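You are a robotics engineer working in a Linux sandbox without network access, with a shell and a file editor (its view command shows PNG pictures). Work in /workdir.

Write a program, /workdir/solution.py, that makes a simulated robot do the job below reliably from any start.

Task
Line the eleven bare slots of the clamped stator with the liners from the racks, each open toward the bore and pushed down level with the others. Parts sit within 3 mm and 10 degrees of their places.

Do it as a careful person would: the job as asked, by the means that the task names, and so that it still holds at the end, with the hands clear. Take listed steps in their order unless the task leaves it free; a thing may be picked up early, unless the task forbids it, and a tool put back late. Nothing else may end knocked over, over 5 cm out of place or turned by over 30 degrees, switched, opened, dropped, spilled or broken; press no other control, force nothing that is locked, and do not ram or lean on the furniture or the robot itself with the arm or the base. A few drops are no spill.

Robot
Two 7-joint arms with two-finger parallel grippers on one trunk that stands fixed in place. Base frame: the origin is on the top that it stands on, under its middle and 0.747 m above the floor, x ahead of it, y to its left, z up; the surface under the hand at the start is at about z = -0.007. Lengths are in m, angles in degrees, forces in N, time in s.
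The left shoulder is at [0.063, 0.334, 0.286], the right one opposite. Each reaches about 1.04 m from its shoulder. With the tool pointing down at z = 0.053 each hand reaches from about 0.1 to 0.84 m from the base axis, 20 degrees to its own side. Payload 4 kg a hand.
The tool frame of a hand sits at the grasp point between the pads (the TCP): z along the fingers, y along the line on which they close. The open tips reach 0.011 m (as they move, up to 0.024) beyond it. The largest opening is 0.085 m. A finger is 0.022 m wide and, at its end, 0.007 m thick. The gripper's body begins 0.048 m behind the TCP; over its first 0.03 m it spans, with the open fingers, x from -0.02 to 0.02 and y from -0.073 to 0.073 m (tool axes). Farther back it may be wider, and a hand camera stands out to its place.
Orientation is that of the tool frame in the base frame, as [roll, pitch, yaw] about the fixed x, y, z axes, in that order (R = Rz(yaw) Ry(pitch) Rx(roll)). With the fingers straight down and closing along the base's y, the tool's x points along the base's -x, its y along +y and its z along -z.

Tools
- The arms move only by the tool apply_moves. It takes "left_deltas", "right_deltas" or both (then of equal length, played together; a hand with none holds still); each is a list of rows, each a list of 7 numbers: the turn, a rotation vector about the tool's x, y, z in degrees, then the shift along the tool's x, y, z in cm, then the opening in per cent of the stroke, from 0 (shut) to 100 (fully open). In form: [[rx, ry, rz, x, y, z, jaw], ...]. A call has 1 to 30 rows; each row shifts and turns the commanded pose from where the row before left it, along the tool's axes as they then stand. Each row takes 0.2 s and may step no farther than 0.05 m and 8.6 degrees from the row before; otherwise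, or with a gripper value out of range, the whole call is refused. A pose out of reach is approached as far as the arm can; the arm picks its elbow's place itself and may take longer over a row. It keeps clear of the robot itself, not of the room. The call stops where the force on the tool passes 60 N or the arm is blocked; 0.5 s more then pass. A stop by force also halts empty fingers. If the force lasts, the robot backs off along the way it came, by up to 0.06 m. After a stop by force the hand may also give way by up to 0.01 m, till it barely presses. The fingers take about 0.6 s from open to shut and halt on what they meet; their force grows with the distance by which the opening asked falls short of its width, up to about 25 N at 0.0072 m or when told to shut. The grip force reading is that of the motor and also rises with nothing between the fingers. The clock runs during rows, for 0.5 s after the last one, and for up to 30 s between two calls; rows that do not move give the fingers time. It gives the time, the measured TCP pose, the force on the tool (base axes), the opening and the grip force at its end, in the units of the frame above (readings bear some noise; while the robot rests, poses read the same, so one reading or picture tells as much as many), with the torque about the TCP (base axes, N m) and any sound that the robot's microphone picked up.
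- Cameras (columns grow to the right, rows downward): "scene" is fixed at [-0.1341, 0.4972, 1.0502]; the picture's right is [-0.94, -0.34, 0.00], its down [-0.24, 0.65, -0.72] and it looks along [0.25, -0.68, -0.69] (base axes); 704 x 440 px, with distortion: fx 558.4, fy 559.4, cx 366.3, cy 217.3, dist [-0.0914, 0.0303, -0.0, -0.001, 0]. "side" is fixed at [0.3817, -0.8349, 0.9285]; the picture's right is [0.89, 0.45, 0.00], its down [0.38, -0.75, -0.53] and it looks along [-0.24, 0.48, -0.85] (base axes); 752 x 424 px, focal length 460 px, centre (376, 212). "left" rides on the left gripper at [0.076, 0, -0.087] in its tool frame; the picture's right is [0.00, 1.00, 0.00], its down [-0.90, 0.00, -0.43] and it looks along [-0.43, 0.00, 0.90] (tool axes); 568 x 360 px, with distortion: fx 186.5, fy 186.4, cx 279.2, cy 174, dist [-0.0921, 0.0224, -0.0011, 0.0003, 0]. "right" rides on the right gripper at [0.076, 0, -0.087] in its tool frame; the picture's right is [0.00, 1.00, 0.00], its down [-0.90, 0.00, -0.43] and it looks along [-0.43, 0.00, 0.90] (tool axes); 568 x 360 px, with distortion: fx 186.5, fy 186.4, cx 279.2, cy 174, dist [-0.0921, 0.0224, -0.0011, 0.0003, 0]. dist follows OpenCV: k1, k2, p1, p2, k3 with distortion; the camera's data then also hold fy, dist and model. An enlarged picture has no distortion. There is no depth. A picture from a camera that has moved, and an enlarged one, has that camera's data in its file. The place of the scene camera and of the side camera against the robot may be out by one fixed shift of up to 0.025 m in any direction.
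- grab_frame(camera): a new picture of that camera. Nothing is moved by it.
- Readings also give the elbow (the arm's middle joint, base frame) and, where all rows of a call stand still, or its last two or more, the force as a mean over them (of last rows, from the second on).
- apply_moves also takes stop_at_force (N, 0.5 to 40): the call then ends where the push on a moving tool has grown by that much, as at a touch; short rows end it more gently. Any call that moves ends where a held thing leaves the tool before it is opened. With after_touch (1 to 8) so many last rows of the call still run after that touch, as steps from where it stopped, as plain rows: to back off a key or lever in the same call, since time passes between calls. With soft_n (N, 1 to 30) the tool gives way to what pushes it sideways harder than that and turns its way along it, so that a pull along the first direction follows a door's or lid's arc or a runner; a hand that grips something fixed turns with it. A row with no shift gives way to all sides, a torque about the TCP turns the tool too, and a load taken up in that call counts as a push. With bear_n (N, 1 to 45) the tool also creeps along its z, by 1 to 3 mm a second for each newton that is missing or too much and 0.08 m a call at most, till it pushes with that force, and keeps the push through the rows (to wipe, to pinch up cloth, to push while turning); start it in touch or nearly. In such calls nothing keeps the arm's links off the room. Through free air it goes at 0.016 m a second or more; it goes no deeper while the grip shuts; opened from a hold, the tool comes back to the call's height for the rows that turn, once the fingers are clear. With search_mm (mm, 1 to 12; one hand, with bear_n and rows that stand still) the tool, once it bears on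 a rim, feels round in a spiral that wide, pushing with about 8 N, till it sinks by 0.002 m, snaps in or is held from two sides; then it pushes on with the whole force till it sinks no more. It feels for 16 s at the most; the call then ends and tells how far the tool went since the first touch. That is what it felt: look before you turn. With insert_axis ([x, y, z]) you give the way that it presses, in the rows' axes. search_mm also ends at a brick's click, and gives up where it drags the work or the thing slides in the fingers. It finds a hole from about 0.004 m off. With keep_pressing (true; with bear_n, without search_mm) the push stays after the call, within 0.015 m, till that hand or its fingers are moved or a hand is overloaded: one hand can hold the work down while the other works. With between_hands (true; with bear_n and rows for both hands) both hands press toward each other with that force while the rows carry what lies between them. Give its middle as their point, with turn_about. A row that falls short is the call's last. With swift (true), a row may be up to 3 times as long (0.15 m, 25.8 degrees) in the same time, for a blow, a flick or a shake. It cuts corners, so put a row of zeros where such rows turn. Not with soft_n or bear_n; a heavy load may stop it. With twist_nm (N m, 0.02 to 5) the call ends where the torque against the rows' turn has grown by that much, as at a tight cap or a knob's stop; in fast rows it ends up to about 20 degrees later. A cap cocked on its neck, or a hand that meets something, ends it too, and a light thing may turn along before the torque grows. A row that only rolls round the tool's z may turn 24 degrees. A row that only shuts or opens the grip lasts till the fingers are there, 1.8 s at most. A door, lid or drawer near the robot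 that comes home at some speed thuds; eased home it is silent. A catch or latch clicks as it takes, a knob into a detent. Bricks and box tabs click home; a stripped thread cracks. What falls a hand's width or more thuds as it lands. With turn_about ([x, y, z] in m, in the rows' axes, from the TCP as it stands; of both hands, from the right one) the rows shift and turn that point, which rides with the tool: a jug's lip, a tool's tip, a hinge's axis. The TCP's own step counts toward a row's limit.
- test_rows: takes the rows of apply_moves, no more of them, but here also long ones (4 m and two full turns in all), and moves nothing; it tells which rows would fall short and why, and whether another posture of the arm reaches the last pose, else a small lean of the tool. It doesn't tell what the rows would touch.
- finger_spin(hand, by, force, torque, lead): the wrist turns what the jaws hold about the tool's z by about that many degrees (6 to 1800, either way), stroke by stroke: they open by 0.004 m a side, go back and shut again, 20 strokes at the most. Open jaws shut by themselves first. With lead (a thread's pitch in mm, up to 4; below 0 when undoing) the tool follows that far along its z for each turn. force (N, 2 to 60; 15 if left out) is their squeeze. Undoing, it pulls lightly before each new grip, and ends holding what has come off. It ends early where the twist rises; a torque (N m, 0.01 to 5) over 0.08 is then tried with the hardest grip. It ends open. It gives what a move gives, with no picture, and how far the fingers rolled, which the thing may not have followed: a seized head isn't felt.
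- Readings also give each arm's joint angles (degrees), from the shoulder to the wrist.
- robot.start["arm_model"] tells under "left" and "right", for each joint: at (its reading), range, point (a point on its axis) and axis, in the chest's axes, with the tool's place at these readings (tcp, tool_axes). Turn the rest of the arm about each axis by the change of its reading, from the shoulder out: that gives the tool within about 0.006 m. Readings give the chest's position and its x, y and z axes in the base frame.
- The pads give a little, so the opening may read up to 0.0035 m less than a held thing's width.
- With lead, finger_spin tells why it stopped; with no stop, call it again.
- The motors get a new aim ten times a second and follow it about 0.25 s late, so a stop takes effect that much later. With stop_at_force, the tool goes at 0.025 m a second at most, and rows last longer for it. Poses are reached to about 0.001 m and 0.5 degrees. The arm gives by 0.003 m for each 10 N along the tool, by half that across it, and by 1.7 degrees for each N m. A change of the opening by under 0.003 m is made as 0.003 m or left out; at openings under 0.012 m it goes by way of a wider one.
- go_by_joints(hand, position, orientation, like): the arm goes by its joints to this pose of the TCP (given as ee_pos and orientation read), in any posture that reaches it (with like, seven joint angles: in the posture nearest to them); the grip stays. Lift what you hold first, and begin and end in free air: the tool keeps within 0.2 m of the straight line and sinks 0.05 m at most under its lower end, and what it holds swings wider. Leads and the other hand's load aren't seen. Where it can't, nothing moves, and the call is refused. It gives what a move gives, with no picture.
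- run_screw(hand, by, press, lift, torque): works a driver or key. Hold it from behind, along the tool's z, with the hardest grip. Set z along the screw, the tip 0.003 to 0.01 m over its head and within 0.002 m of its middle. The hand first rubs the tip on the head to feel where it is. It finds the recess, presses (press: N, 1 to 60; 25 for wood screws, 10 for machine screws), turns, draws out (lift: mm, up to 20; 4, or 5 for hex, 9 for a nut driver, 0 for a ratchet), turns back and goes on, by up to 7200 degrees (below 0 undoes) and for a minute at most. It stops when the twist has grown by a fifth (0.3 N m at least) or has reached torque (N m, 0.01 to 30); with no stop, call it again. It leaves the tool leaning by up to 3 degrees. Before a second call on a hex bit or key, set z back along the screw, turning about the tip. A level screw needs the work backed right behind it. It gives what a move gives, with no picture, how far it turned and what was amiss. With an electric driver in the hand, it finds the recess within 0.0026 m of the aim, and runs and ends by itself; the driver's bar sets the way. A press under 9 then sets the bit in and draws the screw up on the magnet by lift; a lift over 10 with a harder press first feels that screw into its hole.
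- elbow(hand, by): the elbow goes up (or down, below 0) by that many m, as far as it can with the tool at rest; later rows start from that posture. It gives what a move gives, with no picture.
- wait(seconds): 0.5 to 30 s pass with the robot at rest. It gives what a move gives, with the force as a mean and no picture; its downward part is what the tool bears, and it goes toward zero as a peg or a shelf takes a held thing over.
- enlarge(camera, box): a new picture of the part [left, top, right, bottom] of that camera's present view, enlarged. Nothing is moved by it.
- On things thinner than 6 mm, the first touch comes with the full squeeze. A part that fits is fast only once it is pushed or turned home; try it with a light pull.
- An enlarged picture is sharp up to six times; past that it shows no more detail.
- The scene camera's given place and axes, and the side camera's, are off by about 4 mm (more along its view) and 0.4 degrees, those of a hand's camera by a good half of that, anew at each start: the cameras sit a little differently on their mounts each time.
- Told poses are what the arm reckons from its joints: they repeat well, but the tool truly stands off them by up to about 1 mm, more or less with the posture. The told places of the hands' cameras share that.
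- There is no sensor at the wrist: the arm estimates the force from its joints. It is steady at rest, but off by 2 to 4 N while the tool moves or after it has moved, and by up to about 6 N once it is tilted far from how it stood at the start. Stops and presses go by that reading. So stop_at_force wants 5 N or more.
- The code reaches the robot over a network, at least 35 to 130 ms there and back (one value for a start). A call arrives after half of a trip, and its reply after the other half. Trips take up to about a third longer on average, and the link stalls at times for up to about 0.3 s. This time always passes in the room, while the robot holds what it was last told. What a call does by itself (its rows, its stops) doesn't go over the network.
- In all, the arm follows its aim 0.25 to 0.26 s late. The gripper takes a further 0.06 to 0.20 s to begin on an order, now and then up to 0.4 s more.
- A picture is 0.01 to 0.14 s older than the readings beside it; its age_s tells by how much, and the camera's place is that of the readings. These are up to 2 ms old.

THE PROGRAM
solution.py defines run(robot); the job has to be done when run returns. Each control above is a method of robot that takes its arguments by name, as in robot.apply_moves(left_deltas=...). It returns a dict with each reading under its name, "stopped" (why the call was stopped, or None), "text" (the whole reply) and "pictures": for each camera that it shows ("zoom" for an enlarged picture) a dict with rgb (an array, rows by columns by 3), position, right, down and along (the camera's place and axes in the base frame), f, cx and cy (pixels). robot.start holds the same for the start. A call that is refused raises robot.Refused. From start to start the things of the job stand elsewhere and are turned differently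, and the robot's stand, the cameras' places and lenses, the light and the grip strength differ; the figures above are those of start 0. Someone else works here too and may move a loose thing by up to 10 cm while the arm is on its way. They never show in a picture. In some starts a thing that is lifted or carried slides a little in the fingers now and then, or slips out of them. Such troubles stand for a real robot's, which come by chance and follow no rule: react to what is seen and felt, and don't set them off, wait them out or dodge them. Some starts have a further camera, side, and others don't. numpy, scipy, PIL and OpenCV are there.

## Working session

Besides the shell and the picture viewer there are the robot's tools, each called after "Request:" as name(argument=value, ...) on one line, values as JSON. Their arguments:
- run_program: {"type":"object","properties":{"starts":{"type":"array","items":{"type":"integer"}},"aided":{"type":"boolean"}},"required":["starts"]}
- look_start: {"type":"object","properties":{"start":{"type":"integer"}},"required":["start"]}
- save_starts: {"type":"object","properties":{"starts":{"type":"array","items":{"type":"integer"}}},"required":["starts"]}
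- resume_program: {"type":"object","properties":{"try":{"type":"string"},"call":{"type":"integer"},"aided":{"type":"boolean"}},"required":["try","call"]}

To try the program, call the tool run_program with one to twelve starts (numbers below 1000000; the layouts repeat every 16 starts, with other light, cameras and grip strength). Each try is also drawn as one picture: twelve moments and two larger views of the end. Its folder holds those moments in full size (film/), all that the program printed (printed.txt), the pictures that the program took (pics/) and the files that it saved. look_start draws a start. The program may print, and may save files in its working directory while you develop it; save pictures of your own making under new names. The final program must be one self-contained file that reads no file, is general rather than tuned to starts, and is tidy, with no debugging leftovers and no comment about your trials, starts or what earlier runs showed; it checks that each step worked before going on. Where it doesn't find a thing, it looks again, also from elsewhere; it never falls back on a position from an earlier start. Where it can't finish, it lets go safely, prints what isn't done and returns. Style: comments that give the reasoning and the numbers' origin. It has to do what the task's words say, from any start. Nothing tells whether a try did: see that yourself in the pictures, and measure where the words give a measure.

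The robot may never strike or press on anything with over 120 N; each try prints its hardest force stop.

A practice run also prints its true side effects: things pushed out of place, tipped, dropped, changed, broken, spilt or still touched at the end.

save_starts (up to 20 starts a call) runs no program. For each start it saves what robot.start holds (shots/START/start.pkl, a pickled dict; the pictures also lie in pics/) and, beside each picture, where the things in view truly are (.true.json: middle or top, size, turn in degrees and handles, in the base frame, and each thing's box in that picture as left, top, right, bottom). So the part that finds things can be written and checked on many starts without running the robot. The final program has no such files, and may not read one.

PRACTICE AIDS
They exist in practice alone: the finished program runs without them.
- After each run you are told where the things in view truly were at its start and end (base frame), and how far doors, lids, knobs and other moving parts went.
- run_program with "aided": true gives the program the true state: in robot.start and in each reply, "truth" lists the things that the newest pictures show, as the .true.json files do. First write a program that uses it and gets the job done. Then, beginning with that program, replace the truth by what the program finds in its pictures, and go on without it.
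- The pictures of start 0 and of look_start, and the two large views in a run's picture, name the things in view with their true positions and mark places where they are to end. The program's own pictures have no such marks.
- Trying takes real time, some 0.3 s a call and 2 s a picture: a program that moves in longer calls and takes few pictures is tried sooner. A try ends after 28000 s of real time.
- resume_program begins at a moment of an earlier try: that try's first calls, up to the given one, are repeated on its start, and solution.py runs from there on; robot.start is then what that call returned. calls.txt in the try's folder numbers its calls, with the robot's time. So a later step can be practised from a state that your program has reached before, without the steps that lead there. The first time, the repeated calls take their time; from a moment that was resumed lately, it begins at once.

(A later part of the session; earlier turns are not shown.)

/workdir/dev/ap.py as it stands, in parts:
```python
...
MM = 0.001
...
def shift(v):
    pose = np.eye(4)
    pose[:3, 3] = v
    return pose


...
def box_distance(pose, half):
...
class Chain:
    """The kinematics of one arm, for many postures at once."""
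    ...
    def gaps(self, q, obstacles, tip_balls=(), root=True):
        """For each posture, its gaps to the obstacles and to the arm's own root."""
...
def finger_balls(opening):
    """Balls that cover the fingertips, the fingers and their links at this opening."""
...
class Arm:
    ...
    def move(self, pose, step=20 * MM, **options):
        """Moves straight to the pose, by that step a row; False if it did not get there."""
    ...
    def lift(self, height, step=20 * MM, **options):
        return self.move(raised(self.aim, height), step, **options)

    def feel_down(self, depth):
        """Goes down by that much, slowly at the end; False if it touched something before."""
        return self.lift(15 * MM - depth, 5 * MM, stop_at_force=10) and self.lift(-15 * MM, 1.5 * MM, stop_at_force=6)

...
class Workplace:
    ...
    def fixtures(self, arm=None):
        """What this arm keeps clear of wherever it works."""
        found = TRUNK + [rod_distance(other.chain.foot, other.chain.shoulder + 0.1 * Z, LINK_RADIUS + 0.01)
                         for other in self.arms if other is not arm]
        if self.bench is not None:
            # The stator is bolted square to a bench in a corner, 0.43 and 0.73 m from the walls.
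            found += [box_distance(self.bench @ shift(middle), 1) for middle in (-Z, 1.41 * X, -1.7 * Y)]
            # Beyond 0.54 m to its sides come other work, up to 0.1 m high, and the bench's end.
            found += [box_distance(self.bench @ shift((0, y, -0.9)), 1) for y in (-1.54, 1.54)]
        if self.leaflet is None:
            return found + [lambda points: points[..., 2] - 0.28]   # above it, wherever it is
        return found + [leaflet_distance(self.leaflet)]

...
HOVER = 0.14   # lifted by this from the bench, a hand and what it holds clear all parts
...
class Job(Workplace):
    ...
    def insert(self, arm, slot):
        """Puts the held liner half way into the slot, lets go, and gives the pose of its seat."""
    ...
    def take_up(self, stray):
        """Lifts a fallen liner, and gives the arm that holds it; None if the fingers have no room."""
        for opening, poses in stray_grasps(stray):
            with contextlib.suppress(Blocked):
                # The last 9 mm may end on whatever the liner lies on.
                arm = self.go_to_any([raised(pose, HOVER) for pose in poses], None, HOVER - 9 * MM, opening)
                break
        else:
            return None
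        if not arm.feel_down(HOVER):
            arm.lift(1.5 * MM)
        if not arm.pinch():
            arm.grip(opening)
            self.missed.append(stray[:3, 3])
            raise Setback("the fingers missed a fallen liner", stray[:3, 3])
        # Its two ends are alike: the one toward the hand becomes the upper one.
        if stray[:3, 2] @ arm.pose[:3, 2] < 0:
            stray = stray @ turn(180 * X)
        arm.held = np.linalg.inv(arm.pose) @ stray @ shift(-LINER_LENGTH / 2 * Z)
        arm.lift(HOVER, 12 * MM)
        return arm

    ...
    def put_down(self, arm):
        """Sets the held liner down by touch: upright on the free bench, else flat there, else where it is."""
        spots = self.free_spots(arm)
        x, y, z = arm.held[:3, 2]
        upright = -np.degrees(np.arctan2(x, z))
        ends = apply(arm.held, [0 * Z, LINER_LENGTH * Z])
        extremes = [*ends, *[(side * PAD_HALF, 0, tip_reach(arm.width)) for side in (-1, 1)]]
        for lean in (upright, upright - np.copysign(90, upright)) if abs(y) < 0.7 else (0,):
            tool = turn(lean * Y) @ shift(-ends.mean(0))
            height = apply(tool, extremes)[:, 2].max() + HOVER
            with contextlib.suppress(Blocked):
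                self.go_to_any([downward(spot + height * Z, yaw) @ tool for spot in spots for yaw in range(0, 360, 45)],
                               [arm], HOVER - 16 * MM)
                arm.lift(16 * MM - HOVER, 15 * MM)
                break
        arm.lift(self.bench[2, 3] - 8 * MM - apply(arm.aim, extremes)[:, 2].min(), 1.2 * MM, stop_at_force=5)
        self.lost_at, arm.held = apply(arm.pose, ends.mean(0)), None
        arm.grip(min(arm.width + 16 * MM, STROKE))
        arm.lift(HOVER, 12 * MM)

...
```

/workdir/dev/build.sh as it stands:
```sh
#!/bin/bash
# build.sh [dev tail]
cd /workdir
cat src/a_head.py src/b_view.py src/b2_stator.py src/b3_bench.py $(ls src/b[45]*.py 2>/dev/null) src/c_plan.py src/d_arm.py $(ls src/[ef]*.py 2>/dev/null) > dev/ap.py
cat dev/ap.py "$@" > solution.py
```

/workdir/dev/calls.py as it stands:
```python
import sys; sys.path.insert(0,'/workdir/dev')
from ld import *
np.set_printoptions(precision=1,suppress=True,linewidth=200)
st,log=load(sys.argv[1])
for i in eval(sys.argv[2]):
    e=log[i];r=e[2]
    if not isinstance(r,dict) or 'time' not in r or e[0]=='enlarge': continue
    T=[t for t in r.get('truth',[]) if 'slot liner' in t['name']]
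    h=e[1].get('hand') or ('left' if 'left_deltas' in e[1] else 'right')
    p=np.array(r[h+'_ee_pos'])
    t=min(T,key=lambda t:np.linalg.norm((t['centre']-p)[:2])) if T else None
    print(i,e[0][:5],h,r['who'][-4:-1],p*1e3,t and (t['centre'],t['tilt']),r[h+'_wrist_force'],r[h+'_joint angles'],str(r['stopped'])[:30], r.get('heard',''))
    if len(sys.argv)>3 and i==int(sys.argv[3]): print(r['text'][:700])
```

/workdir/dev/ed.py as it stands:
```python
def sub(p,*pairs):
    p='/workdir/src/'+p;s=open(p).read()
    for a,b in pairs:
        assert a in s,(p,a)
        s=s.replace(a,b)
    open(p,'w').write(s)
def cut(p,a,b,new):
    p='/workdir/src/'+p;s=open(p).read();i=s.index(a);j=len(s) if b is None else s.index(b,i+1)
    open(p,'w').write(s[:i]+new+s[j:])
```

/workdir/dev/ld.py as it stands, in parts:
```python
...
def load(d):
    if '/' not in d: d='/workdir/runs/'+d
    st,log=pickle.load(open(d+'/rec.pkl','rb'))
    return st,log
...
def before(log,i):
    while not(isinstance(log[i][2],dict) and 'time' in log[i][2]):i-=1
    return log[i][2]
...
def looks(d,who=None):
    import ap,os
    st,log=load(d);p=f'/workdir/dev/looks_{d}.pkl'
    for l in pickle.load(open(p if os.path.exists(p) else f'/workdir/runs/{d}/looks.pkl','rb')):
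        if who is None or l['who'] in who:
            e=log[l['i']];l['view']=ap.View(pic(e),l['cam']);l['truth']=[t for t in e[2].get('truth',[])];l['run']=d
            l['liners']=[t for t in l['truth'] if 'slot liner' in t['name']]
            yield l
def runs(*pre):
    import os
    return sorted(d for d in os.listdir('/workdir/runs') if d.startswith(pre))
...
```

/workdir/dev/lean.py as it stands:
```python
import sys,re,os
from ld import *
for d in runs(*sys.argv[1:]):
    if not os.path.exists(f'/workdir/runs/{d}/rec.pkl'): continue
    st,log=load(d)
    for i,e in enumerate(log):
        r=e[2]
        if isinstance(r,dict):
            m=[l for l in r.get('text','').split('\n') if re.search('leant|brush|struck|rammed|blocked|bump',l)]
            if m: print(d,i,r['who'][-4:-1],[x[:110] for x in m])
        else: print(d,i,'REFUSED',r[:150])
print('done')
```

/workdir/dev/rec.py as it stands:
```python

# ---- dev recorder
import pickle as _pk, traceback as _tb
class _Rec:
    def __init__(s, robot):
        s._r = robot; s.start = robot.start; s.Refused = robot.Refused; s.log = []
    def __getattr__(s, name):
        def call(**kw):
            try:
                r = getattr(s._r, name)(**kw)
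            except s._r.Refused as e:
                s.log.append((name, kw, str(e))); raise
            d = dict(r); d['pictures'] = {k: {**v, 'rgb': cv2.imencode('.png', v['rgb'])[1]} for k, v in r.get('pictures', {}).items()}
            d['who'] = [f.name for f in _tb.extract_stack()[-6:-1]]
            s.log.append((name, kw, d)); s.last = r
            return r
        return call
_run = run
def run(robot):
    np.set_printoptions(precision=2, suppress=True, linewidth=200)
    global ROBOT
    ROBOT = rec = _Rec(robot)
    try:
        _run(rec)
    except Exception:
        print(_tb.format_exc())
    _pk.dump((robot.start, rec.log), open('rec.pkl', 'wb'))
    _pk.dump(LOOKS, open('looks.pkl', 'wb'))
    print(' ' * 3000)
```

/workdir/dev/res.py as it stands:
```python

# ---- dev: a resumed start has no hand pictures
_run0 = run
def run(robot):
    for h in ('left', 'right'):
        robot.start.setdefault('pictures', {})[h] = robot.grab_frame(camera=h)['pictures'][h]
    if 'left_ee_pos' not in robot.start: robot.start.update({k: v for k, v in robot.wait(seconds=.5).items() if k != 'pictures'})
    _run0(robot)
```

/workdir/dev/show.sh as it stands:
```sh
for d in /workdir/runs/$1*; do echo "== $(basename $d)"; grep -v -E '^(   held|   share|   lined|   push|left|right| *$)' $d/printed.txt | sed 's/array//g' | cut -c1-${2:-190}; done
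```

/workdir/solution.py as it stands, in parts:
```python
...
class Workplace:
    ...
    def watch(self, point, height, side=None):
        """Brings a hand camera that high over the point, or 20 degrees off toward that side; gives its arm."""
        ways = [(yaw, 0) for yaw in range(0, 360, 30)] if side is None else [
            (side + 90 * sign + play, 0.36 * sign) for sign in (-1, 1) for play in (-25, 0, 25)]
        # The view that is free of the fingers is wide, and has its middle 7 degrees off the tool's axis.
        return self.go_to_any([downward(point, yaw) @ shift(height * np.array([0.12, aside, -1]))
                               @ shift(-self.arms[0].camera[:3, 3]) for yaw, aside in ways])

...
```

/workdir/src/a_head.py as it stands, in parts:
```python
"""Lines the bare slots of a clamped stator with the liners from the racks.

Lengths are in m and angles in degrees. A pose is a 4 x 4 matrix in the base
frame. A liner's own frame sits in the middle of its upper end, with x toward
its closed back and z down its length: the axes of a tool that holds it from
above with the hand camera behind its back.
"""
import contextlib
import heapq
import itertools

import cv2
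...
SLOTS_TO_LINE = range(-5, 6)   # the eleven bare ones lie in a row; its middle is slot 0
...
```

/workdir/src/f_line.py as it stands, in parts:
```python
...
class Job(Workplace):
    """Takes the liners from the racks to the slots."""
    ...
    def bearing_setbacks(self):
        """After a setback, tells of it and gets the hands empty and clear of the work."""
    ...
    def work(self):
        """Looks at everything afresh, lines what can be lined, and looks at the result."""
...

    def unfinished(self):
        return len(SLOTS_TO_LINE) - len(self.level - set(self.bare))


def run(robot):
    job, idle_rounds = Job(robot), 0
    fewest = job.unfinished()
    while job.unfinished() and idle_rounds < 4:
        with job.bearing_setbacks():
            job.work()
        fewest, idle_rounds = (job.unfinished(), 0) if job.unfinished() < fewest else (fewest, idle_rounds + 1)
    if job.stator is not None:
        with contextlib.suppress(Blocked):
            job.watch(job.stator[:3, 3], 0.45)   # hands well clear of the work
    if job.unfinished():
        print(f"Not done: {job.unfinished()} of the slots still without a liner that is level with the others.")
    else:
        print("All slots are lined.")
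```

View /workdir/pics/m.png

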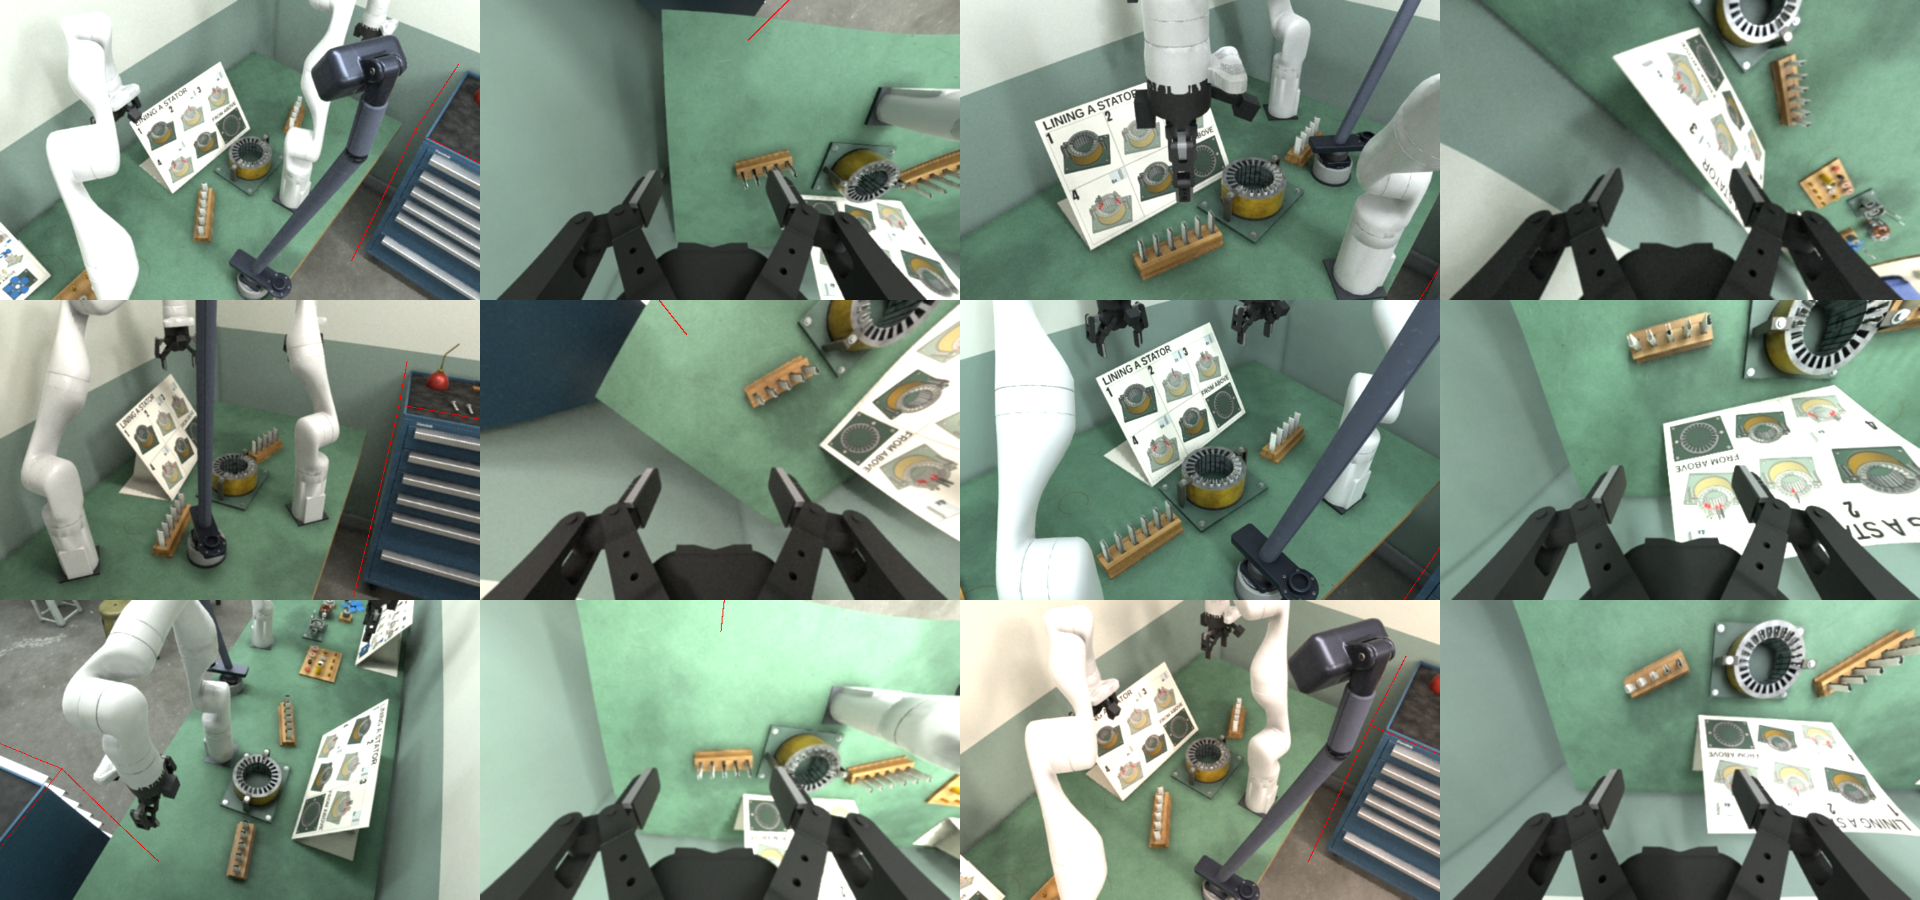

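```bash
cd /workdir && cat > /tmp/e5.py <<'EOF'
import sys; sys.path.insert(0,'/workdir/dev')
from ed import *
sub('e_job.py',
('''for y in (-1.54, 1.54)]
''','''for y in (-1.54, 1.54)]
            # 0.47 m before it and 0.28 m to its right begins a cabinet, 0.45 m high with what is on it.
            found += [box_distance(self.bench @ shift((-1.45, -1.25, -0.55)), 1)]
'''))
sub('f_line.py',
('''        arm.feel_down(HOVER)
        arm.move(shift(way) @ arm.aim, 3 * MM, stop_at_force=10)
''','''        arm.feel_down(HOVER)
        arm.lift(-2.5 * MM)   # the arm's give makes some 7 N of this
        arm.move(shift(way) @ arm.aim, 3 * MM, stop_at_force=12)
'''),
('''                arm.lift(16 * MM - HOVER, 15 * MM)
                break
''','''                if arm.lift(16 * MM - HOVER, 15 * MM):
                    break
                arm.lift(HOVER)
'''))
EOF
python /tmp/e5.py; dev/build.sh dev/tr.py dev/res.py dev/rec.py; cd dev; cat > /tmp/t.py <<'EOF'
import sys; sys.path.insert(0,'/workdir/dev')
from ld import *
from ap import *
np.set_printoptions(precision=0,suppress=True,linewidth=200)
for d in runs('019','020','022','023'):
    st,log=load(d)
    B=[l['job'].get('bench') for l in pickle.load(open(f'/workdir/runs/{d}/looks.pkl','rb')) if l['job'].get('bench') is not None][0]
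    ch={h:Chain(st,h) for h in('left','right')}
    R=[(i,e[2]) for i,e in enumerate(log) if isinstance(e[2],dict) and 'right_joint angles' in e[2]]
    g=ch['right'].gaps(np.array([r['right_joint angles'] for i,r in R]),[box_distance(B@shift((-1.45,-1.25,-.55)),1)],finger_balls(.02),root=False)[:,0]
    print(d,round(g.min()*1e3),R[g.argmin()][1]['who'][:3],end='; ')
    if d in('019_start36','019_start34','020_start46','022_start47'):
        for i,e in enumerate(log):
            if not isinstance(e[2],dict) and i%3==0:
                r=before(log,i);h=e[1]['hand'];a=np.array(r[h+'_joint angles']);b=np.array(e[1]['like'])
                print('\n   ',i,h,r['who'][-4:-1],a,b,np.array(r[h+'_ee_pos'])*1e3,np.array(e[1]['position'])*1e3,end='')
    print()
EOF
python /tmp/t.py
```

```text
019_start32 216 ['work', 'find_stator', 'sight_stator']; 
019_start33 177 ['vantages', 'watch', 'go_to_any']; 
019_start34 140 ['vantages', 'watch', 'go_to_any']; 
    138 right ['g', 'take_up', 'lift'] [-31.  38. -26. 107.  -8.  76. 150.] [-49.  37.  -2. 107. -33.  84. -24.] [ 312. -288.  160.] [ 353. -404.  191.]
019_start35 264 ['find_stator', 'sight_stator', 'go_to_any']; 
019_start36 154 ['vantages', 'watch', 'go_to_any']; 
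    258 left ['g', 'take_up', 'lift'] [  8.  22.  -0. 138. 106. -47. -28.] [ 20.  28.  -8. 118.  59.  24.  12.] [306.  73. 162.] [532. 200. 127.]
    261 left ['g', 'take_up', 'lift'] [  8.  22.  -0. 138. 106. -47. -28.] [ 23.  29.  -7. 115.  59.  26.  11.] [306.  73. 162.] [545. 185. 130.]
    264 left ['g', 'take_up', 'lift'] [  8.  22.  -0. 138. 106. -47. -28.] [ -1.  30.  -4. 113.  33.  28. -23.] [306.  73. 162.] [531. 377. 107.]
    267 left ['g', 'take_up', 'lift'] [  8.  22.  -0. 138. 106. -47. -28.] [ 15.  29. -17. 118.  63.  27.   7.] [306.  73. 162.] [524. 186. 120.]
019_start37 192 ['work', 'find_stator', 'sight_stator']; 
019_start38 153 ['work', 'line_slots', 'make_way']; 
019_start39 300 ['run', 'work', 'line_slots']; 
020_start41 335 ['watch', 'go_to_any', 'travel']; 
020_start42 128 ['watch', 'go_to_any', 'travel']; 
020_start43 77 ['retrieve', 'g', 'put_down']; 
020_start45 44 ['retrieve', 'g', 'take_up']; 
020_start46 68 ['watch', 'go_to_any', 'travel']; 
    429 right ['g', 'take_up', 'lift'] [-59.  40.  -1.  98. -21.  83. -21.] [ -47.   48.   -1.   86.   40.   96. -149.] [ 313. -519.  158.] [ 159. -720.  202.]
    432 right ['g', 'take_up', 'lift'] [-59.  40.  -1.  98. -21.  83. -21.] [ -37.   46.   21.   93.   33.   84. -139.] [ 313. -519.  158.] [ 119. -717.  202.]
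    435 right ['g', 'take_up', 'lift'] [-59.  40.  -1.  98. -21.  83. -21.] [ -32.   37.   25.  116.   35.   72. -147.] [ 313. -519.  158.] [  45. -632.  202.]
020_start47 122 ['go_to_any', 'make_way', 'travel']; 
022_start12 132 ['watch', 'go_to_any', 'travel']; 
022_start42 128 ['watch', 'go_to_any', 'travel']; 
022_start43 40 ['put_down', 'go_to_any', 'travel']; 
022_start47 157 ['watch', 'go_to_any', 'travel']; 
    312 right ['g', 'take_up', 'lift'] [  83.   35.   -5.  110. -116.  -55.   45.] [ 58.  15.  26. 115. -24.  27.  19.] [304.  92. 157.] [439. -24. 219.]
    498 right ['g', 'take_up', 'lift'] [-58.  29. -37. 134. -26.  51. 144.] [-21.  44.  -1.  88.  14.  92.  14.] [ 260. -256.  160.] [ 338. -507.  158.]
023_start56 195 ['go_to_any', 'travel', 'travel']; 
023_start57 148 ['go_to_any', 'travel', 'travel']; 
023_start61 125 ['g', 'put_down', 'lift']; 
023_start62 48 ['go_to_any', 'travel', 'travel']; 
```

Request:
resume_program(try="023_start62", call=286, aided=true)

```text
start 62: the program ran to its end; ended at 1474 s after 443 calls; force stops 0; side effects: none; picture: runs/026_start62/film.png
truly, at the start (base frame, m): short slot liner middle [0.226, -0.032, 0.036], turned -56.0 degrees; short slot liner middle [0.244, -0.059, 0.036], turned -56.0 degrees; short slot liner middle [0.262, -0.085, 0.036], turned -56.0 degrees; short slot liner middle [0.28, -0.112, 0.036], turned -56.0 degrees; short slot liner middle [0.298, -0.138, 0.036], turned -56.0 degrees; short slot liner middle [0.316, -0.165, 0.036], turned -56.0 degrees; short slot liner middle [0.227, -0.603, 0.036], turned -74.0 degrees; short slot liner middle [0.236, -0.634, 0.036], turned -74.0 degrees; short slot liner middle [0.244, -0.665, 0.036], turned -74.0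 degrees; short slot liner middle [0.253, -0.696, 0.036], turned -74.0 degrees; short slot liner middle [0.262, -0.726, 0.036], turned -74.0 degrees; short liner rack middle [0.244, -0.665, 0.005], turned -74.0 degrees; long liner rack middle [0.271, -0.098, 0.005], turned -56.0 degrees; lining leaflet middle [0.491, -0.324, 0.123], turned -97.0 degrees; yellow capacitor middle [0.375, 0.236, 0.028], turned -94.0 degrees
truly, at the end (base frame, m): short slot liner middle [0.284, -0.314, 0.04], turned -19.0 degrees; short slot liner middle [0.298, -0.32, 0.04], turned -32.0 degrees; short slot liner middle [0.318, -0.343, 0.04], turned -64.0 degrees; short slot liner middle [0.322, -0.356, 0.04], turned -79.0 degrees; short slot liner middle [0.309, -0.33, 0.04], turned -49.0 degrees; short slot liner middle [0.323, -0.372, 0.04], turned -94.0 degrees; short slot liner middle [0.32, -0.387, 0.04], turned -109.0 degrees; short slot liner middle [0.276, -0.424, 0.04], turned -168.0 degrees; short slot liner middle [0.313, -0.4, 0.04], turned -124.0 degrees; short slot liner middle [0.303, -0.411, 0.04], turned -141.0 degrees; short slot liner middle [0.291, -0.42, 0.04], turned -154.0 degrees; lining leaflet middle [0.491, -0.324, 0.123], turned -97.0 degrees
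```

```bash
cd /workdir && dev/show.sh 026 220 | grep -v -E 'slid|stray [0-9]+ [0-9] 0\.[0123]|thud|put_down<g stopped in row' | head -40; cd dev; python lean.py 026 | grep -v REFUSED; python calls.py 026_start62 'range(59,64)'
```

```text
== 026_start62
  stray 48 4 0.65 [ 329.27 -495.85   -2.96] tilt 90.0 (([-0.27, -0.15, -3.04]), 90)
  stray 56 4 0.95 [ 329.43 -496.1    -4.12] tilt 90.0 (([-0.43,  0.1 , -1.88]), 90)
   !! 60 641.8 move<lift<feel_down<drag_clear stopped in row 11 (right hand): the force on the tool changed by [-1.4, 2.4, -1.3] 0.0 [-0.   0.2  2.7] 
   !! 62 645.4 move<drag_clear<g<retrieve None [2.7, 4.3, 7.2] 0.0 [1.5 1.1 3.6] 
   !! 63 648.4 move<lift<drag_clear<g None [-1.1, 2.4, -1.3] 0.0 [-0.6 -0.5 -3.5] 
  dragged 63 [ 329.43 -496.1    -4.12] [ 314.43 -522.08   -4.12] {'name': 'short slot liner', 'centre': [0.32, -0.515, -0.006], 'size': [0.009, 0.018, 0.076], 'yaw': 99.0, 'tilt': 90, 'foot_top_z': [-0.011, 0.0]}
  stray 71 4 0.81 [ 320.46 -515.51   -5.41] tilt 90.0 (([-0.46,  0.51, -0.59]), 90)
  stray 79 4 0.97 [ 320.55 -515.38   -4.16] tilt 90.0 (([-0.55,  0.38, -1.84]), 90)
   !! 83 696.0 move<lift<feel_down<take_up stopped in row 11 (right hand): the force on the tool changed by [0.1, 2.5, 0.0] 0.0318 [-0.5  0.5  2.4] 
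  took 86 right 0.0163 30.0 [ 0.87 -0.    0.5 ]
  put 91 30.0 [-0.22 -0.36  0.01]
  stray 107 4 0.84 [  21.85 -710.43   -2.5 ] tilt 90.0 (([ 0.15, -0.57, -3.5 ]), 90)
  stray 115 4 0.96 [  22.41 -711.64   -3.5 ] tilt 90.0 (([-0.41,  0.64, -2.5 ]), 90)
  took 121 right 0.0159 45.0 [-0.71  0.    0.71]
  put 126 45.0 [-0.26 -0.36  0.04]
  stray 241 4 0.76 [393.28  21.46  28.37] tilt 1.6 (([-1.28,  0.54, -0.37]), 0)
  stray 249 4 0.77 [393.23  20.75  28.73] tilt 1.3 (([-1.23,  1.25, -0.73]), 0)
All slots are lined.
done
59 apply right ['feel_down', 'lift', 'move'] [ 329.4 -497.7   35.6] ([0.329, -0.496, -0.006], 90) [-0.7, 0.9, -1.1] [-51.4, 43.7, -1.6, 112.1, -23.2, 50.2, -21.1] None 
60 apply right ['feel_down', 'lift', 'move'] [ 329.4 -498.1   24.4] ([0.329, -0.496, -0.006], 90) [-1.4, 2.4, -1.3] [-51.5, 45.1, -1.7, 112.2, -23.6, 48.7, -20.4] stopped in row 11 (right hand) 
61 apply right ['drag_clear', 'lift', 'move'] [ 329.5 -498.2   24.1] ([0.329, -0.496, -0.006], 90) [-1.9, 2.5, 5.2] [-51.6, 45.2, -1.7, 112.1, -23.6, 48.8, -20.3] None 
62 apply right ['g', 'drag_clear', 'move'] [ 315.9 -523.    25.5] ([0.321, -0.516, -0.004], 90) [2.7, 4.3, 7.2] [-54.4, 45.9, -0.6, 109.7, -21.9, 51.7, -18.0] None 
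63 apply right ['drag_clear', 'lift', 'move'] [ 315.3 -523.5  162. ] ([0.32, -0.515, -0.006], 90) [-1.1, 2.4, -1.3] [-52.5, 29.6, 1.9, 105.1, -18.8, 71.4, -25.4] None 
```

```bash
cd /workdir && cat > /tmp/e6.py <<'EOF'
import sys; sys.path.insert(0,'/workdir/dev')
from ed import *
sub('a_head.py',
('''from the racks.

Lengths''','''from the racks.

The hand cameras find the stator, the leaflet behind it, the racks and the
liners, by matching their outlines. A slot leaves a liner under 1 mm of play,
less than a camera's place is known to, so the held liner and its slot are
measured in one picture. The liner is put in under a force guard, let go, and
pressed down till it feels level with the others. A liner that slips out of
the fingers is searched for, stood up on the bench and picked anew. After any
setback everything is looked at afresh.

Lengths'''))
sub('f_line.py',
('''    def unfinished(self):
        return len(SLOTS_TO_LINE) - len(self.level - set(self.bare))
''','''    def unfinished(self):
        return [slot for slot in SLOTS_TO_LINE if slot in self.bare or slot not in self.level]
'''))
cut('f_line.py','def run(robot):',None,'''def run(robot):
    job, fewest, idle_rounds = Job(robot), len(SLOTS_TO_LINE), 0
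    # A fallen liner may take a few rounds; after four without gain, more would not help.
    while job.unfinished() and idle_rounds < 4:
        with job.bearing_setbacks():
            job.work()
        left = len(job.unfinished())
        fewest, idle_rounds = (left, 0) if left < fewest else (fewest, idle_rounds + 1)
    if job.stator is not None:
        with contextlib.suppress(Setback):
            job.watch(job.stator[:3, 3], 0.45)   # hands well clear of the work
    if job.unfinished():
        print(f"Not done: no liner sits level in the slots {job.unfinished()}, counted from the middle bare one.")
    else:
        print("All slots are lined.")
''')
EOF
python /tmp/e6.py; dev/build.sh; awk 'length>120{print FILENAME": "FNR": "length}' solution.py; wc solution.py; tail -c 200 solution.py | od -c | tail -3; python -c "import solution"; grep -n -i -E 'start [0-9]|trial|debug|truth|run [0-9]' solution.py; grep -n -B3 '^# -----' solution.py | grep -v -E '^[0-9]+-$|^--' | cut -c1-110
```

```text
 1478  9889 75049 solution.py
0000260   "   A   l   l       s   l   o   t   s       a   r   e       l
0000300   i   n   e   d   .   "   )  \n
0000310
480:    # The folds run 2.8 mm to either side, and 2.8 mm before the flanks that placed the liner.
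588:        trials = poses[best, None] @ motions(steps.reshape(-1, 6)).reshape(count, -1, 4, 4)
589:        results = score(trials.reshape(-1, 4, 4)).reshape(count, -1)
590:        poses, scores = trials[np.arange(count), results.argmax(1)], results.max(1)
56-    """An arm did not get to where it was sent."""
59:# ---------------------------------------------------------------- geometry
140-    return lambda points: np.maximum(box(points), (pose[:3, 3] - points) @ face)
143:# ---------------------------------------------------------------- pictures
298-    return placed(x), np.sum(np.abs(misses(x)) < 0.8) / len(outline)
301:# ---------------------------------------------------------------- the stator
369-    return rims - mouths / 2 + 0.1
372:# ---------------------------------------------------------------- leaflet and racks
409-    return best
412:# ---------------------------------------------------------------- liners and fingers
516-    return fit(view, outline, guess, (3, 3, 2, 0.15, 0.15, 0.5), (1.5, 1, 0.7), stator)
519:# ---------------------------------------------------------------- a fallen liner
596-    return scores.max(), pose
599:# ---------------------------------------------------------------- planning
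777-        return None
780:# ---------------------------------------------------------------- the arms
916-        return share > 0.7
919:# ---------------------------------------------------------------- the workplace
1162-        return found
1165:# ---------------------------------------------------------------- the job
```

Request:
run_program(starts=[104,105,106,107,108,109,110,111])

```text
start 104: the program ran to its end; ended at 484 s after 284 calls; force stops 0; side effects: none; picture: runs/027_start104/film.png
truly, at the start (base frame, m): short slot liner middle [0.227, 0.089, 0.044], turned -76.0 degrees; short slot liner middle [0.235, 0.058, 0.044], turned -76.0 degrees; short slot liner middle [0.243, 0.027, 0.044], turned -76.0 degrees; short slot liner middle [0.25, -0.004, 0.044], turned -76.0 degrees; short slot liner middle [0.258, -0.035, 0.044], turned -76.0 degrees; short slot liner middle [0.266, -0.066, 0.044], turned -76.0 degrees; short slot liner middle [0.253, -0.478, 0.044], turned -127.0 degrees; short slot liner middle [0.234, -0.503, 0.044], turned -127.0 degrees; short slot liner middle [0.214, -0.528, 0.044], turned -127.0 degrees; short slot liner middle [0.195, -0.554, 0.044], turned -127.0 degrees; short slot liner middle [0.176, -0.579, 0.044], turned -127.0 degrees; lining leaflet middle [0.516, -0.351, 0.131], turned -96.0 degrees; short liner rack middle [0.214, -0.529, 0.013], turned -127.0 degrees; long liner rack middle [0.247, 0.012, 0.013], turned -76.0 degrees
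truly, at the end (base frame, m): short slot liner middle [0.25, -0.204, 0.048], turned -20.0 degrees; short slot liner middle [0.264, -0.212, 0.048], turned -35.0 degrees; short slot liner middle [0.275, -0.222, 0.048], turned -50.0 degrees; short slot liner middle [0.283, -0.235, 0.048], turned -65.0 degrees; short slot liner middle [0.255, -0.311, 0.048], turned -158.0 degrees; short slot liner middle [0.24, -0.316, 0.048], turned -170.0 degrees; short slot liner middle [0.285, -0.279, 0.048], turned -107.0 degrees; short slot liner middle [0.278, -0.292, 0.048], turned -125.0 degrees; short slot liner middle [0.268, -0.303, 0.048], turned -139.0 degrees; short slot liner middle [0.288, -0.249, 0.048], turned -81.0 degrees; short slot liner middle [0.288, -0.264, 0.048], turned -92.0 degrees
All slots are lined.

start 105: the program ran to its end; ended at 511 s after 286 calls; force stops 0; side effects: none; picture: runs/027_start105/film.png
truly, at the start (base frame, m): short slot liner middle [0.496, 0.265, 0.046], turned -156.0 degrees; short slot liner middle [0.466, 0.252, 0.046], turned -156.0 degrees; short slot liner middle [0.437, 0.239, 0.046], turned -156.0 degrees; short slot liner middle [0.408, 0.226, 0.046], turned -156.0 degrees; short slot liner middle [0.379, 0.213, 0.046], turned -156.0 degrees; short slot liner middle [0.35, 0.2, 0.046], turned -156.0 degrees; short slot liner middle [0.084, -0.061, 0.046], turned -130.0 degrees; short slot liner middle [0.063, -0.086, 0.046], turned -130.0 degrees; short slot liner middle [0.043, -0.11, 0.046], turned -130.0 degrees; short slot liner middle [0.022, -0.134, 0.046], turned -130.0 degrees; short slot liner middle [0.001, -0.159, 0.046], turned -130.0 degrees; lining leaflet middle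 [0.501, 0.024, 0.132], turned -146.0 degrees; long liner rack middle [0.423, 0.233, 0.015], turned -156.0 degrees
truly, at the end (base frame, m): short slot liner middle [0.293, 0.101, 0.05], turned -76.0 degrees; short slot liner middle [0.294, 0.086, 0.05], turned -92.0 degrees; short slot liner middle [0.287, 0.115, 0.05], turned -60.0 degrees; short slot liner middle [0.292, 0.071, 0.05], turned -105.0 degrees; short slot liner middle [0.286, 0.057, 0.05], turned -121.0 degrees; short slot liner middle [0.277, 0.045, 0.05], turned -135.0 degrees; short slot liner middle [0.236, 0.029, 0.05], turned -179.0 degrees; short slot liner middle [0.265, 0.036, 0.05], turned -151.0 degrees; short slot liner middle [0.251, 0.031, 0.05], turned -166.0 degrees; short slot liner middle [0.221, 0.031, 0.05], turned 166.0 degrees; short slot liner middle [0.208, 0.037, 0.05], turned 149.0 degrees
All slots are lined.

start 106: the program ran to its end; ended at 516 s after 298 calls; force stops 0; side effects: none; picture: runs/027_start106/film.png
truly, at the start (base frame, m): short slot liner middle [0.279, 0.206, 0.042], turned -102.0 degrees; short slot liner middle [0.272, 0.175, 0.042], turned -102.0 degrees; short slot liner middle [0.266, 0.144, 0.042], turned -102.0 degrees; short slot liner middle [0.26, 0.112, 0.042], turned -102.0 degrees; short slot liner middle [0.253, 0.081, 0.042], turned -102.0 degrees; short slot liner middle [0.247, 0.049, 0.042], turned -102.0 degrees; short slot liner middle [0.245, -0.329, 0.042], turned -107.0 degrees; short slot liner middle [0.235, -0.36, 0.042], turned -107.0 degrees; short slot liner middle [0.226, -0.391, 0.042], turned -107.0 degrees; short slot liner middle [0.217, -0.421, 0.042], turned -107.0 degrees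; short slot liner middle [0.207, -0.452, 0.042], turned -107.0 degrees; lining leaflet middle [0.492, -0.058, 0.128], turned -94.0 degrees; short liner rack middle [0.226, -0.391, 0.011], turned -107.0 degrees; long liner rack middle [0.263, 0.128, 0.011], turned -102.0 degrees
truly, at the end (base frame, m): short slot liner middle [0.285, -0.05, 0.046], turned -19.0 degrees; short slot liner middle [0.299, -0.057, 0.046], turned -35.0 degrees; short slot liner middle [0.31, -0.067, 0.046], turned -49.0 degrees; short slot liner middle [0.318, -0.08, 0.046], turned -65.0 degrees; short slot liner middle [0.323, -0.095, 0.046], turned -78.0 degrees; short slot liner middle [0.323, -0.11, 0.046], turned -95.0 degrees; short slot liner middle [0.276, -0.161, 0.046], turned -171.0 degrees; short slot liner middle [0.314, -0.138, 0.046], turned -125.0 degrees; short slot liner middle [0.303, -0.149, 0.046], turned -139.0 degrees; short slot liner middle [0.291, -0.157, 0.046], turned -154.0 degrees; short slot liner middle [0.321, -0.124, 0.046], turned -110.0 degrees; lining leaflet middle [0.492, -0.058, 0.128], turned -94.0 degrees; short liner rack middle [0.226, -0.391, 0.011], turned -107.0 degrees
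Setback: no free way for the left arm.
All slots are lined.

start 107: the program ran to its end; ended at 563 s after 319 calls; force stops 0; side effects: none; picture: runs/027_start107/film.png
truly, at the start (base frame, m): short slot liner middle [0.038, 0.112, 0.04], turned -30.0 degrees; short slot liner middle [0.066, 0.096, 0.04], turned -30.0 degrees; short slot liner middle [0.094, 0.08, 0.04], turned -30.0 degrees; short slot liner middle [0.121, 0.064, 0.04], turned -30.0 degrees; short slot liner middle [0.149, 0.048, 0.04], turned -30.0 degrees; short slot liner middle [0.177, 0.032, 0.04], turned -30.0 degrees; short slot liner middle [0.392, -0.277, 0.04], turned -59.0 degrees; short slot liner middle [0.409, -0.304, 0.04], turned -59.0 degrees; short slot liner middle [0.425, -0.332, 0.04], turned -59.0 degrees; short slot liner middle [0.442, -0.359, 0.04], turned -59.0 degrees; short slot liner middle [0.458, -0.387, 0.04], turned -59.0 degrees; lining leaflet middle [0.476, 0.027, 0.127], turned -31.0 degrees; short liner rack middle [0.425, -0.332, 0.009], turned -59.0 degrees
truly, at the end (base frame, m): short slot liner middle [0.236, -0.112, 0.044], turned 32.0 degrees; short slot liner middle [0.25, -0.106, 0.044], turned 18.0 degrees; short slot liner middle [0.265, -0.102, 0.044], turned 3.0 degrees; short slot liner middle [0.28, -0.103, 0.044], turned -12.0 degrees; short slot liner middle [0.295, -0.108, 0.044], turned -27.0 degrees; short slot liner middle [0.306, -0.117, 0.044], turned -42.0 degrees; short slot liner middle [0.316, -0.129, 0.044], turned -55.0 degrees; short slot liner middle [0.323, -0.142, 0.044], turned -71.0 degrees; short slot liner middle [0.325, -0.157, 0.044], turned -87.0 degrees; short slot liner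 middle [0.325, -0.172, 0.044], turned -102.0 degrees; short slot liner middle [0.32, -0.186, 0.044], turned -117.0 degrees; yellow capacitor middle [-0.142, 0.297, 0.032], turned -42.0 degrees; red fibre washer middle [-0.175, 0.26, 0.012], turned -42.0 degrees; long brass nut middle [-0.108, 0.334, 0.012], turned -42.0 degrees
Setback: a liner slipped out of the fingers.
All slots are lined.

start 108: the program ran to its end; ended at 506 s after 286 calls; force stops 0; side effects: none; picture: runs/027_start108/film.png
truly, at the start (base frame, m): short slot liner middle [0.226, 0.222, 0.044], turned -86.0 degrees; short slot liner middle [0.228, 0.19, 0.044], turned -86.0 degrees; short slot liner middle [0.23, 0.158, 0.044], turned -86.0 degrees; short slot liner middle [0.232, 0.126, 0.044], turned -86.0 degrees; short slot liner middle [0.234, 0.094, 0.044], turned -86.0 degrees; short slot liner middle [0.236, 0.062, 0.044], turned -86.0 degrees; short slot liner middle [0.269, -0.294, 0.044], turned -77.0 degrees; short slot liner middle [0.276, -0.325, 0.044], turned -77.0 degrees; short slot liner middle [0.283, -0.356, 0.044], turned -77.0 degrees; short slot liner middle [0.291, -0.387, 0.044], turned -77.0 degrees; short slot liner middle [0.298, -0.419, 0.044], turned -77.0 degrees; lining leaflet middle [0.511, -0.149, 0.13], turned -76.0 degrees; short liner rack middle [0.283, -0.356, 0.013], turned -77.0 degrees
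truly, at the end (base frame, m): short slot liner middle [0.282, -0.033, 0.048], turned -13.0 degrees; short slot liner middle [0.296, -0.038, 0.048], turned -28.0 degrees; short slot liner middle [0.308, -0.047, 0.048], turned -42.0 degrees; short slot liner middle [0.318, -0.059, 0.048], turned -58.0 degrees; short slot liner middle [0.324, -0.073, 0.048], turned -72.0 degrees; short slot liner middle [0.326, -0.088, 0.048], turned -88.0 degrees; short slot liner middle [0.324, -0.102, 0.048], turned -101.0 degrees; short slot liner middle [0.286, -0.145, 0.048], turned -163.0 degrees; short slot liner middle [0.319, -0.116, 0.048], turned -118.0 degrees; short slot liner middle [0.311, -0.129, 0.048], turned -134.0 degrees; short slot liner middle [0.299, -0.138, 0.048], turned -146.0 degrees; short liner rack middle [0.283, -0.356, 0.013], turned -77.0 degrees; lining leaflet middle [0.511, -0.149, 0.13], turned -76.0 degrees
All slots are lined.

start 109: the program ran to its end; ended at 487 s after 279 calls; force stops 0; side effects: none; picture: runs/027_start109/film.png
truly, at the start (base frame, m): short slot liner middle [0.288, -0.014, 0.041], turned -79.0 degrees; short slot liner middle [0.295, -0.046, 0.041], turned -79.0 degrees; short slot liner middle [0.301, -0.077, 0.041], turned -79.0 degrees; short slot liner middle [0.307, -0.108, 0.041], turned -79.0 degrees; short slot liner middle [0.313, -0.14, 0.041], turned -79.0 degrees; short slot liner middle [0.32, -0.171, 0.041], turned -79.0 degrees; short slot liner middle [0.276, -0.58, 0.041], turned -68.0 degrees; short slot liner middle [0.288, -0.61, 0.041], turned -68.0 degrees; short slot liner middle [0.3, -0.64, 0.041], turned -68.0 degrees; short slot liner middle [0.313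, -0.669, 0.041], turned -68.0 degrees; short slot liner middle [0.325, -0.699, 0.041], turned -68.0 degrees; short liner rack middle [0.3, -0.64, 0.01], turned -68.0 degrees; long liner rack middle [0.304, -0.093, 0.01], turned -79.0 degrees; lining leaflet middle [0.536, -0.363, 0.128], turned -84.0 degrees
truly, at the end (base frame, m): short slot liner middle [0.31, -0.335, 0.045], turned -15.0 degrees; short slot liner middle [0.324, -0.341, 0.045], turned -30.0 degrees; short slot liner middle [0.336, -0.35, 0.045], turned -45.0 degrees; short slot liner middle [0.345, -0.361, 0.045], turned -60.0 degrees; short slot liner middle [0.351, -0.376, 0.045], turned -74.0 degrees; short slot liner middle [0.352, -0.39, 0.045], turned -88.0 degrees; short slot liner middle [0.351, -0.405, 0.045], turned -104.0 degrees; short slot liner middle [0.345, -0.419, 0.045], turned -120.0 degrees; short slot liner middle [0.336, -0.431, 0.045], turned -137.0 degrees; short slot liner middle [0.31, -0.446, 0.045], turned -165.0 degrees; short slot liner middle [0.324, -0.44, 0.045], turned -150.0 degrees; lining leaflet middle [0.536, -0.363, 0.128], turned -84.0 degrees
All slots are lined.

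start 110: the program ran to its end; ended at 503 s after 287 calls; force stops 0; side effects: none; picture: runs/027_start110/film.png
truly, at the start (base frame, m): short slot liner middle [0.226, -0.032, 0.039], turned -56.0 degrees; short slot liner middle [0.244, -0.058, 0.039], turned -56.0 degrees; short slot liner middle [0.262, -0.085, 0.039], turned -56.0 degrees; short slot liner middle [0.28, -0.111, 0.039], turned -56.0 degrees; short slot liner middle [0.298, -0.138, 0.039], turned -56.0 degrees; short slot liner middle [0.316, -0.164, 0.039], turned -56.0 degrees; short slot liner middle [0.227, -0.603, 0.039], turned -74.0 degrees; short slot liner middle [0.236, -0.634, 0.039], turned -74.0 degrees; short slot liner middle [0.245, -0.665, 0.039], turned -74.0 degrees; short slot liner middle [0.253, -0.696, 0.039], turned -74.0 degrees; short slot liner middle [0.262, -0.726, 0.039], turned -74.0 degrees; lining leaflet middle [0.491, -0.324, 0.126], turned -97.0 degrees; long brass nut middle [0.425, 0.232, 0.011], turned -94.0 degrees; short liner rack middle [0.245, -0.665, 0.008], turned -74.0 degrees; long liner rack middle [0.271, -0.098, 0.008], turned -56.0 degrees; yellow capacitor middle [0.375, 0.236, 0.031], turned -94.0 degrees
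truly, at the end (base frame, m): short slot liner middle [0.284, -0.314, 0.043], turned -18.0 degrees; short slot liner middle [0.298, -0.32, 0.043], turned -33.0 degrees; short slot liner middle [0.309, -0.33, 0.043], turned -47.0 degrees; short slot liner middle [0.318, -0.343, 0.043], turned -64.0 degrees; short slot liner middle [0.322, -0.357, 0.043], turned -78.0 degrees; short slot liner middle [0.323, -0.372, 0.043], turned -93.0 degrees; short slot liner middle [0.32, -0.387, 0.043], turned -109.0 degrees; short slot liner middle [0.313, -0.4, 0.043], turned -124.0 degrees; short slot liner middle [0.303, -0.411, 0.043], turned -139.0 degrees; short slot liner middle [0.291, -0.42, 0.043], turned -154.0 degrees; short slot liner middle [0.276, -0.425, 0.043], turned -169.0 degrees; lining leaflet middle [0.491, -0.324, 0.126], turned -97.0 degrees
All slots are lined.

start 111: the program ran to its end; ended at 494 s after 278 calls; force stops 0; side effects: none; picture: runs/027_start111/film.png
truly, at the start (base frame, m): short slot liner middle [0.206, 0.231, 0.037], turned -119.0 degrees; short slot liner middle [0.19, 0.203, 0.037], turned -119.0 degrees; short slot liner middle [0.174, 0.175, 0.037], turned -119.0 degrees; short slot liner middle [0.158, 0.147, 0.037], turned -119.0 degrees; short slot liner middle [0.143, 0.12, 0.037], turned -119.0 degrees; short slot liner middle [0.127, 0.092, 0.037], turned -119.0 degrees; short slot liner middle [0.333, -0.268, 0.037], turned -103.0 degrees; short slot liner middle [0.326, -0.299, 0.037], turned -103.0 degrees; short slot liner middle [0.318, -0.33, 0.037], turned -103.0 degrees; short slot liner middle [0.311, -0.361, 0.037], turned -103.0 degrees; short slot liner middle [0.303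, -0.392, 0.037], turned -103.0 degrees; lining leaflet middle [0.488, -0.073, 0.123], turned -85.0 degrees; short liner rack middle [0.318, -0.33, 0.006], turned -103.0 degrees
truly, at the end (base frame, m): short slot liner middle [0.265, -0.059, 0.041], turned -26.0 degrees; short slot liner middle [0.277, -0.067, 0.041], turned -42.0 degrees; short slot liner middle [0.25, -0.055, 0.041], turned -12.0 degrees; short slot liner middle [0.286, -0.079, 0.041], turned -57.0 degrees; short slot liner middle [0.293, -0.093, 0.041], turned -71.0 degrees; short slot liner middle [0.296, -0.108, 0.041], turned -87.0 degrees; short slot liner middle [0.294, -0.123, 0.041], turned -101.0 degrees; short slot liner middle [0.256, -0.166, 0.041], turned -162.0 degrees; short slot liner middle [0.29, -0.137, 0.041], turned -116.0 degrees; short slot liner middle [0.281, -0.149, 0.041], turned -129.0 degrees; short slot liner middle [0.27, -0.159, 0.041], turned -147.0 degrees; lining leaflet middle [0.488, -0.073, 0.123], turned -85.0 degrees
All slots are lined.
```

```bash
cd /workdir; for d in runs/027*; do echo "$d: $(cat $d/printed.txt | tr '\n' ' ' | cut -c1-400)"; done
```

```text
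runs/027_start104: All slots are lined. 
runs/027_start105: All slots are lined. 
runs/027_start106: Setback: no free way for the left arm. All slots are lined. 
runs/027_start107: Setback: a liner slipped out of the fingers. All slots are lined. 
runs/027_start108: All slots are lined. 
runs/027_start109: All slots are lined. 
runs/027_start110: All slots are lined. 
runs/027_start111: All slots are lined. 
```

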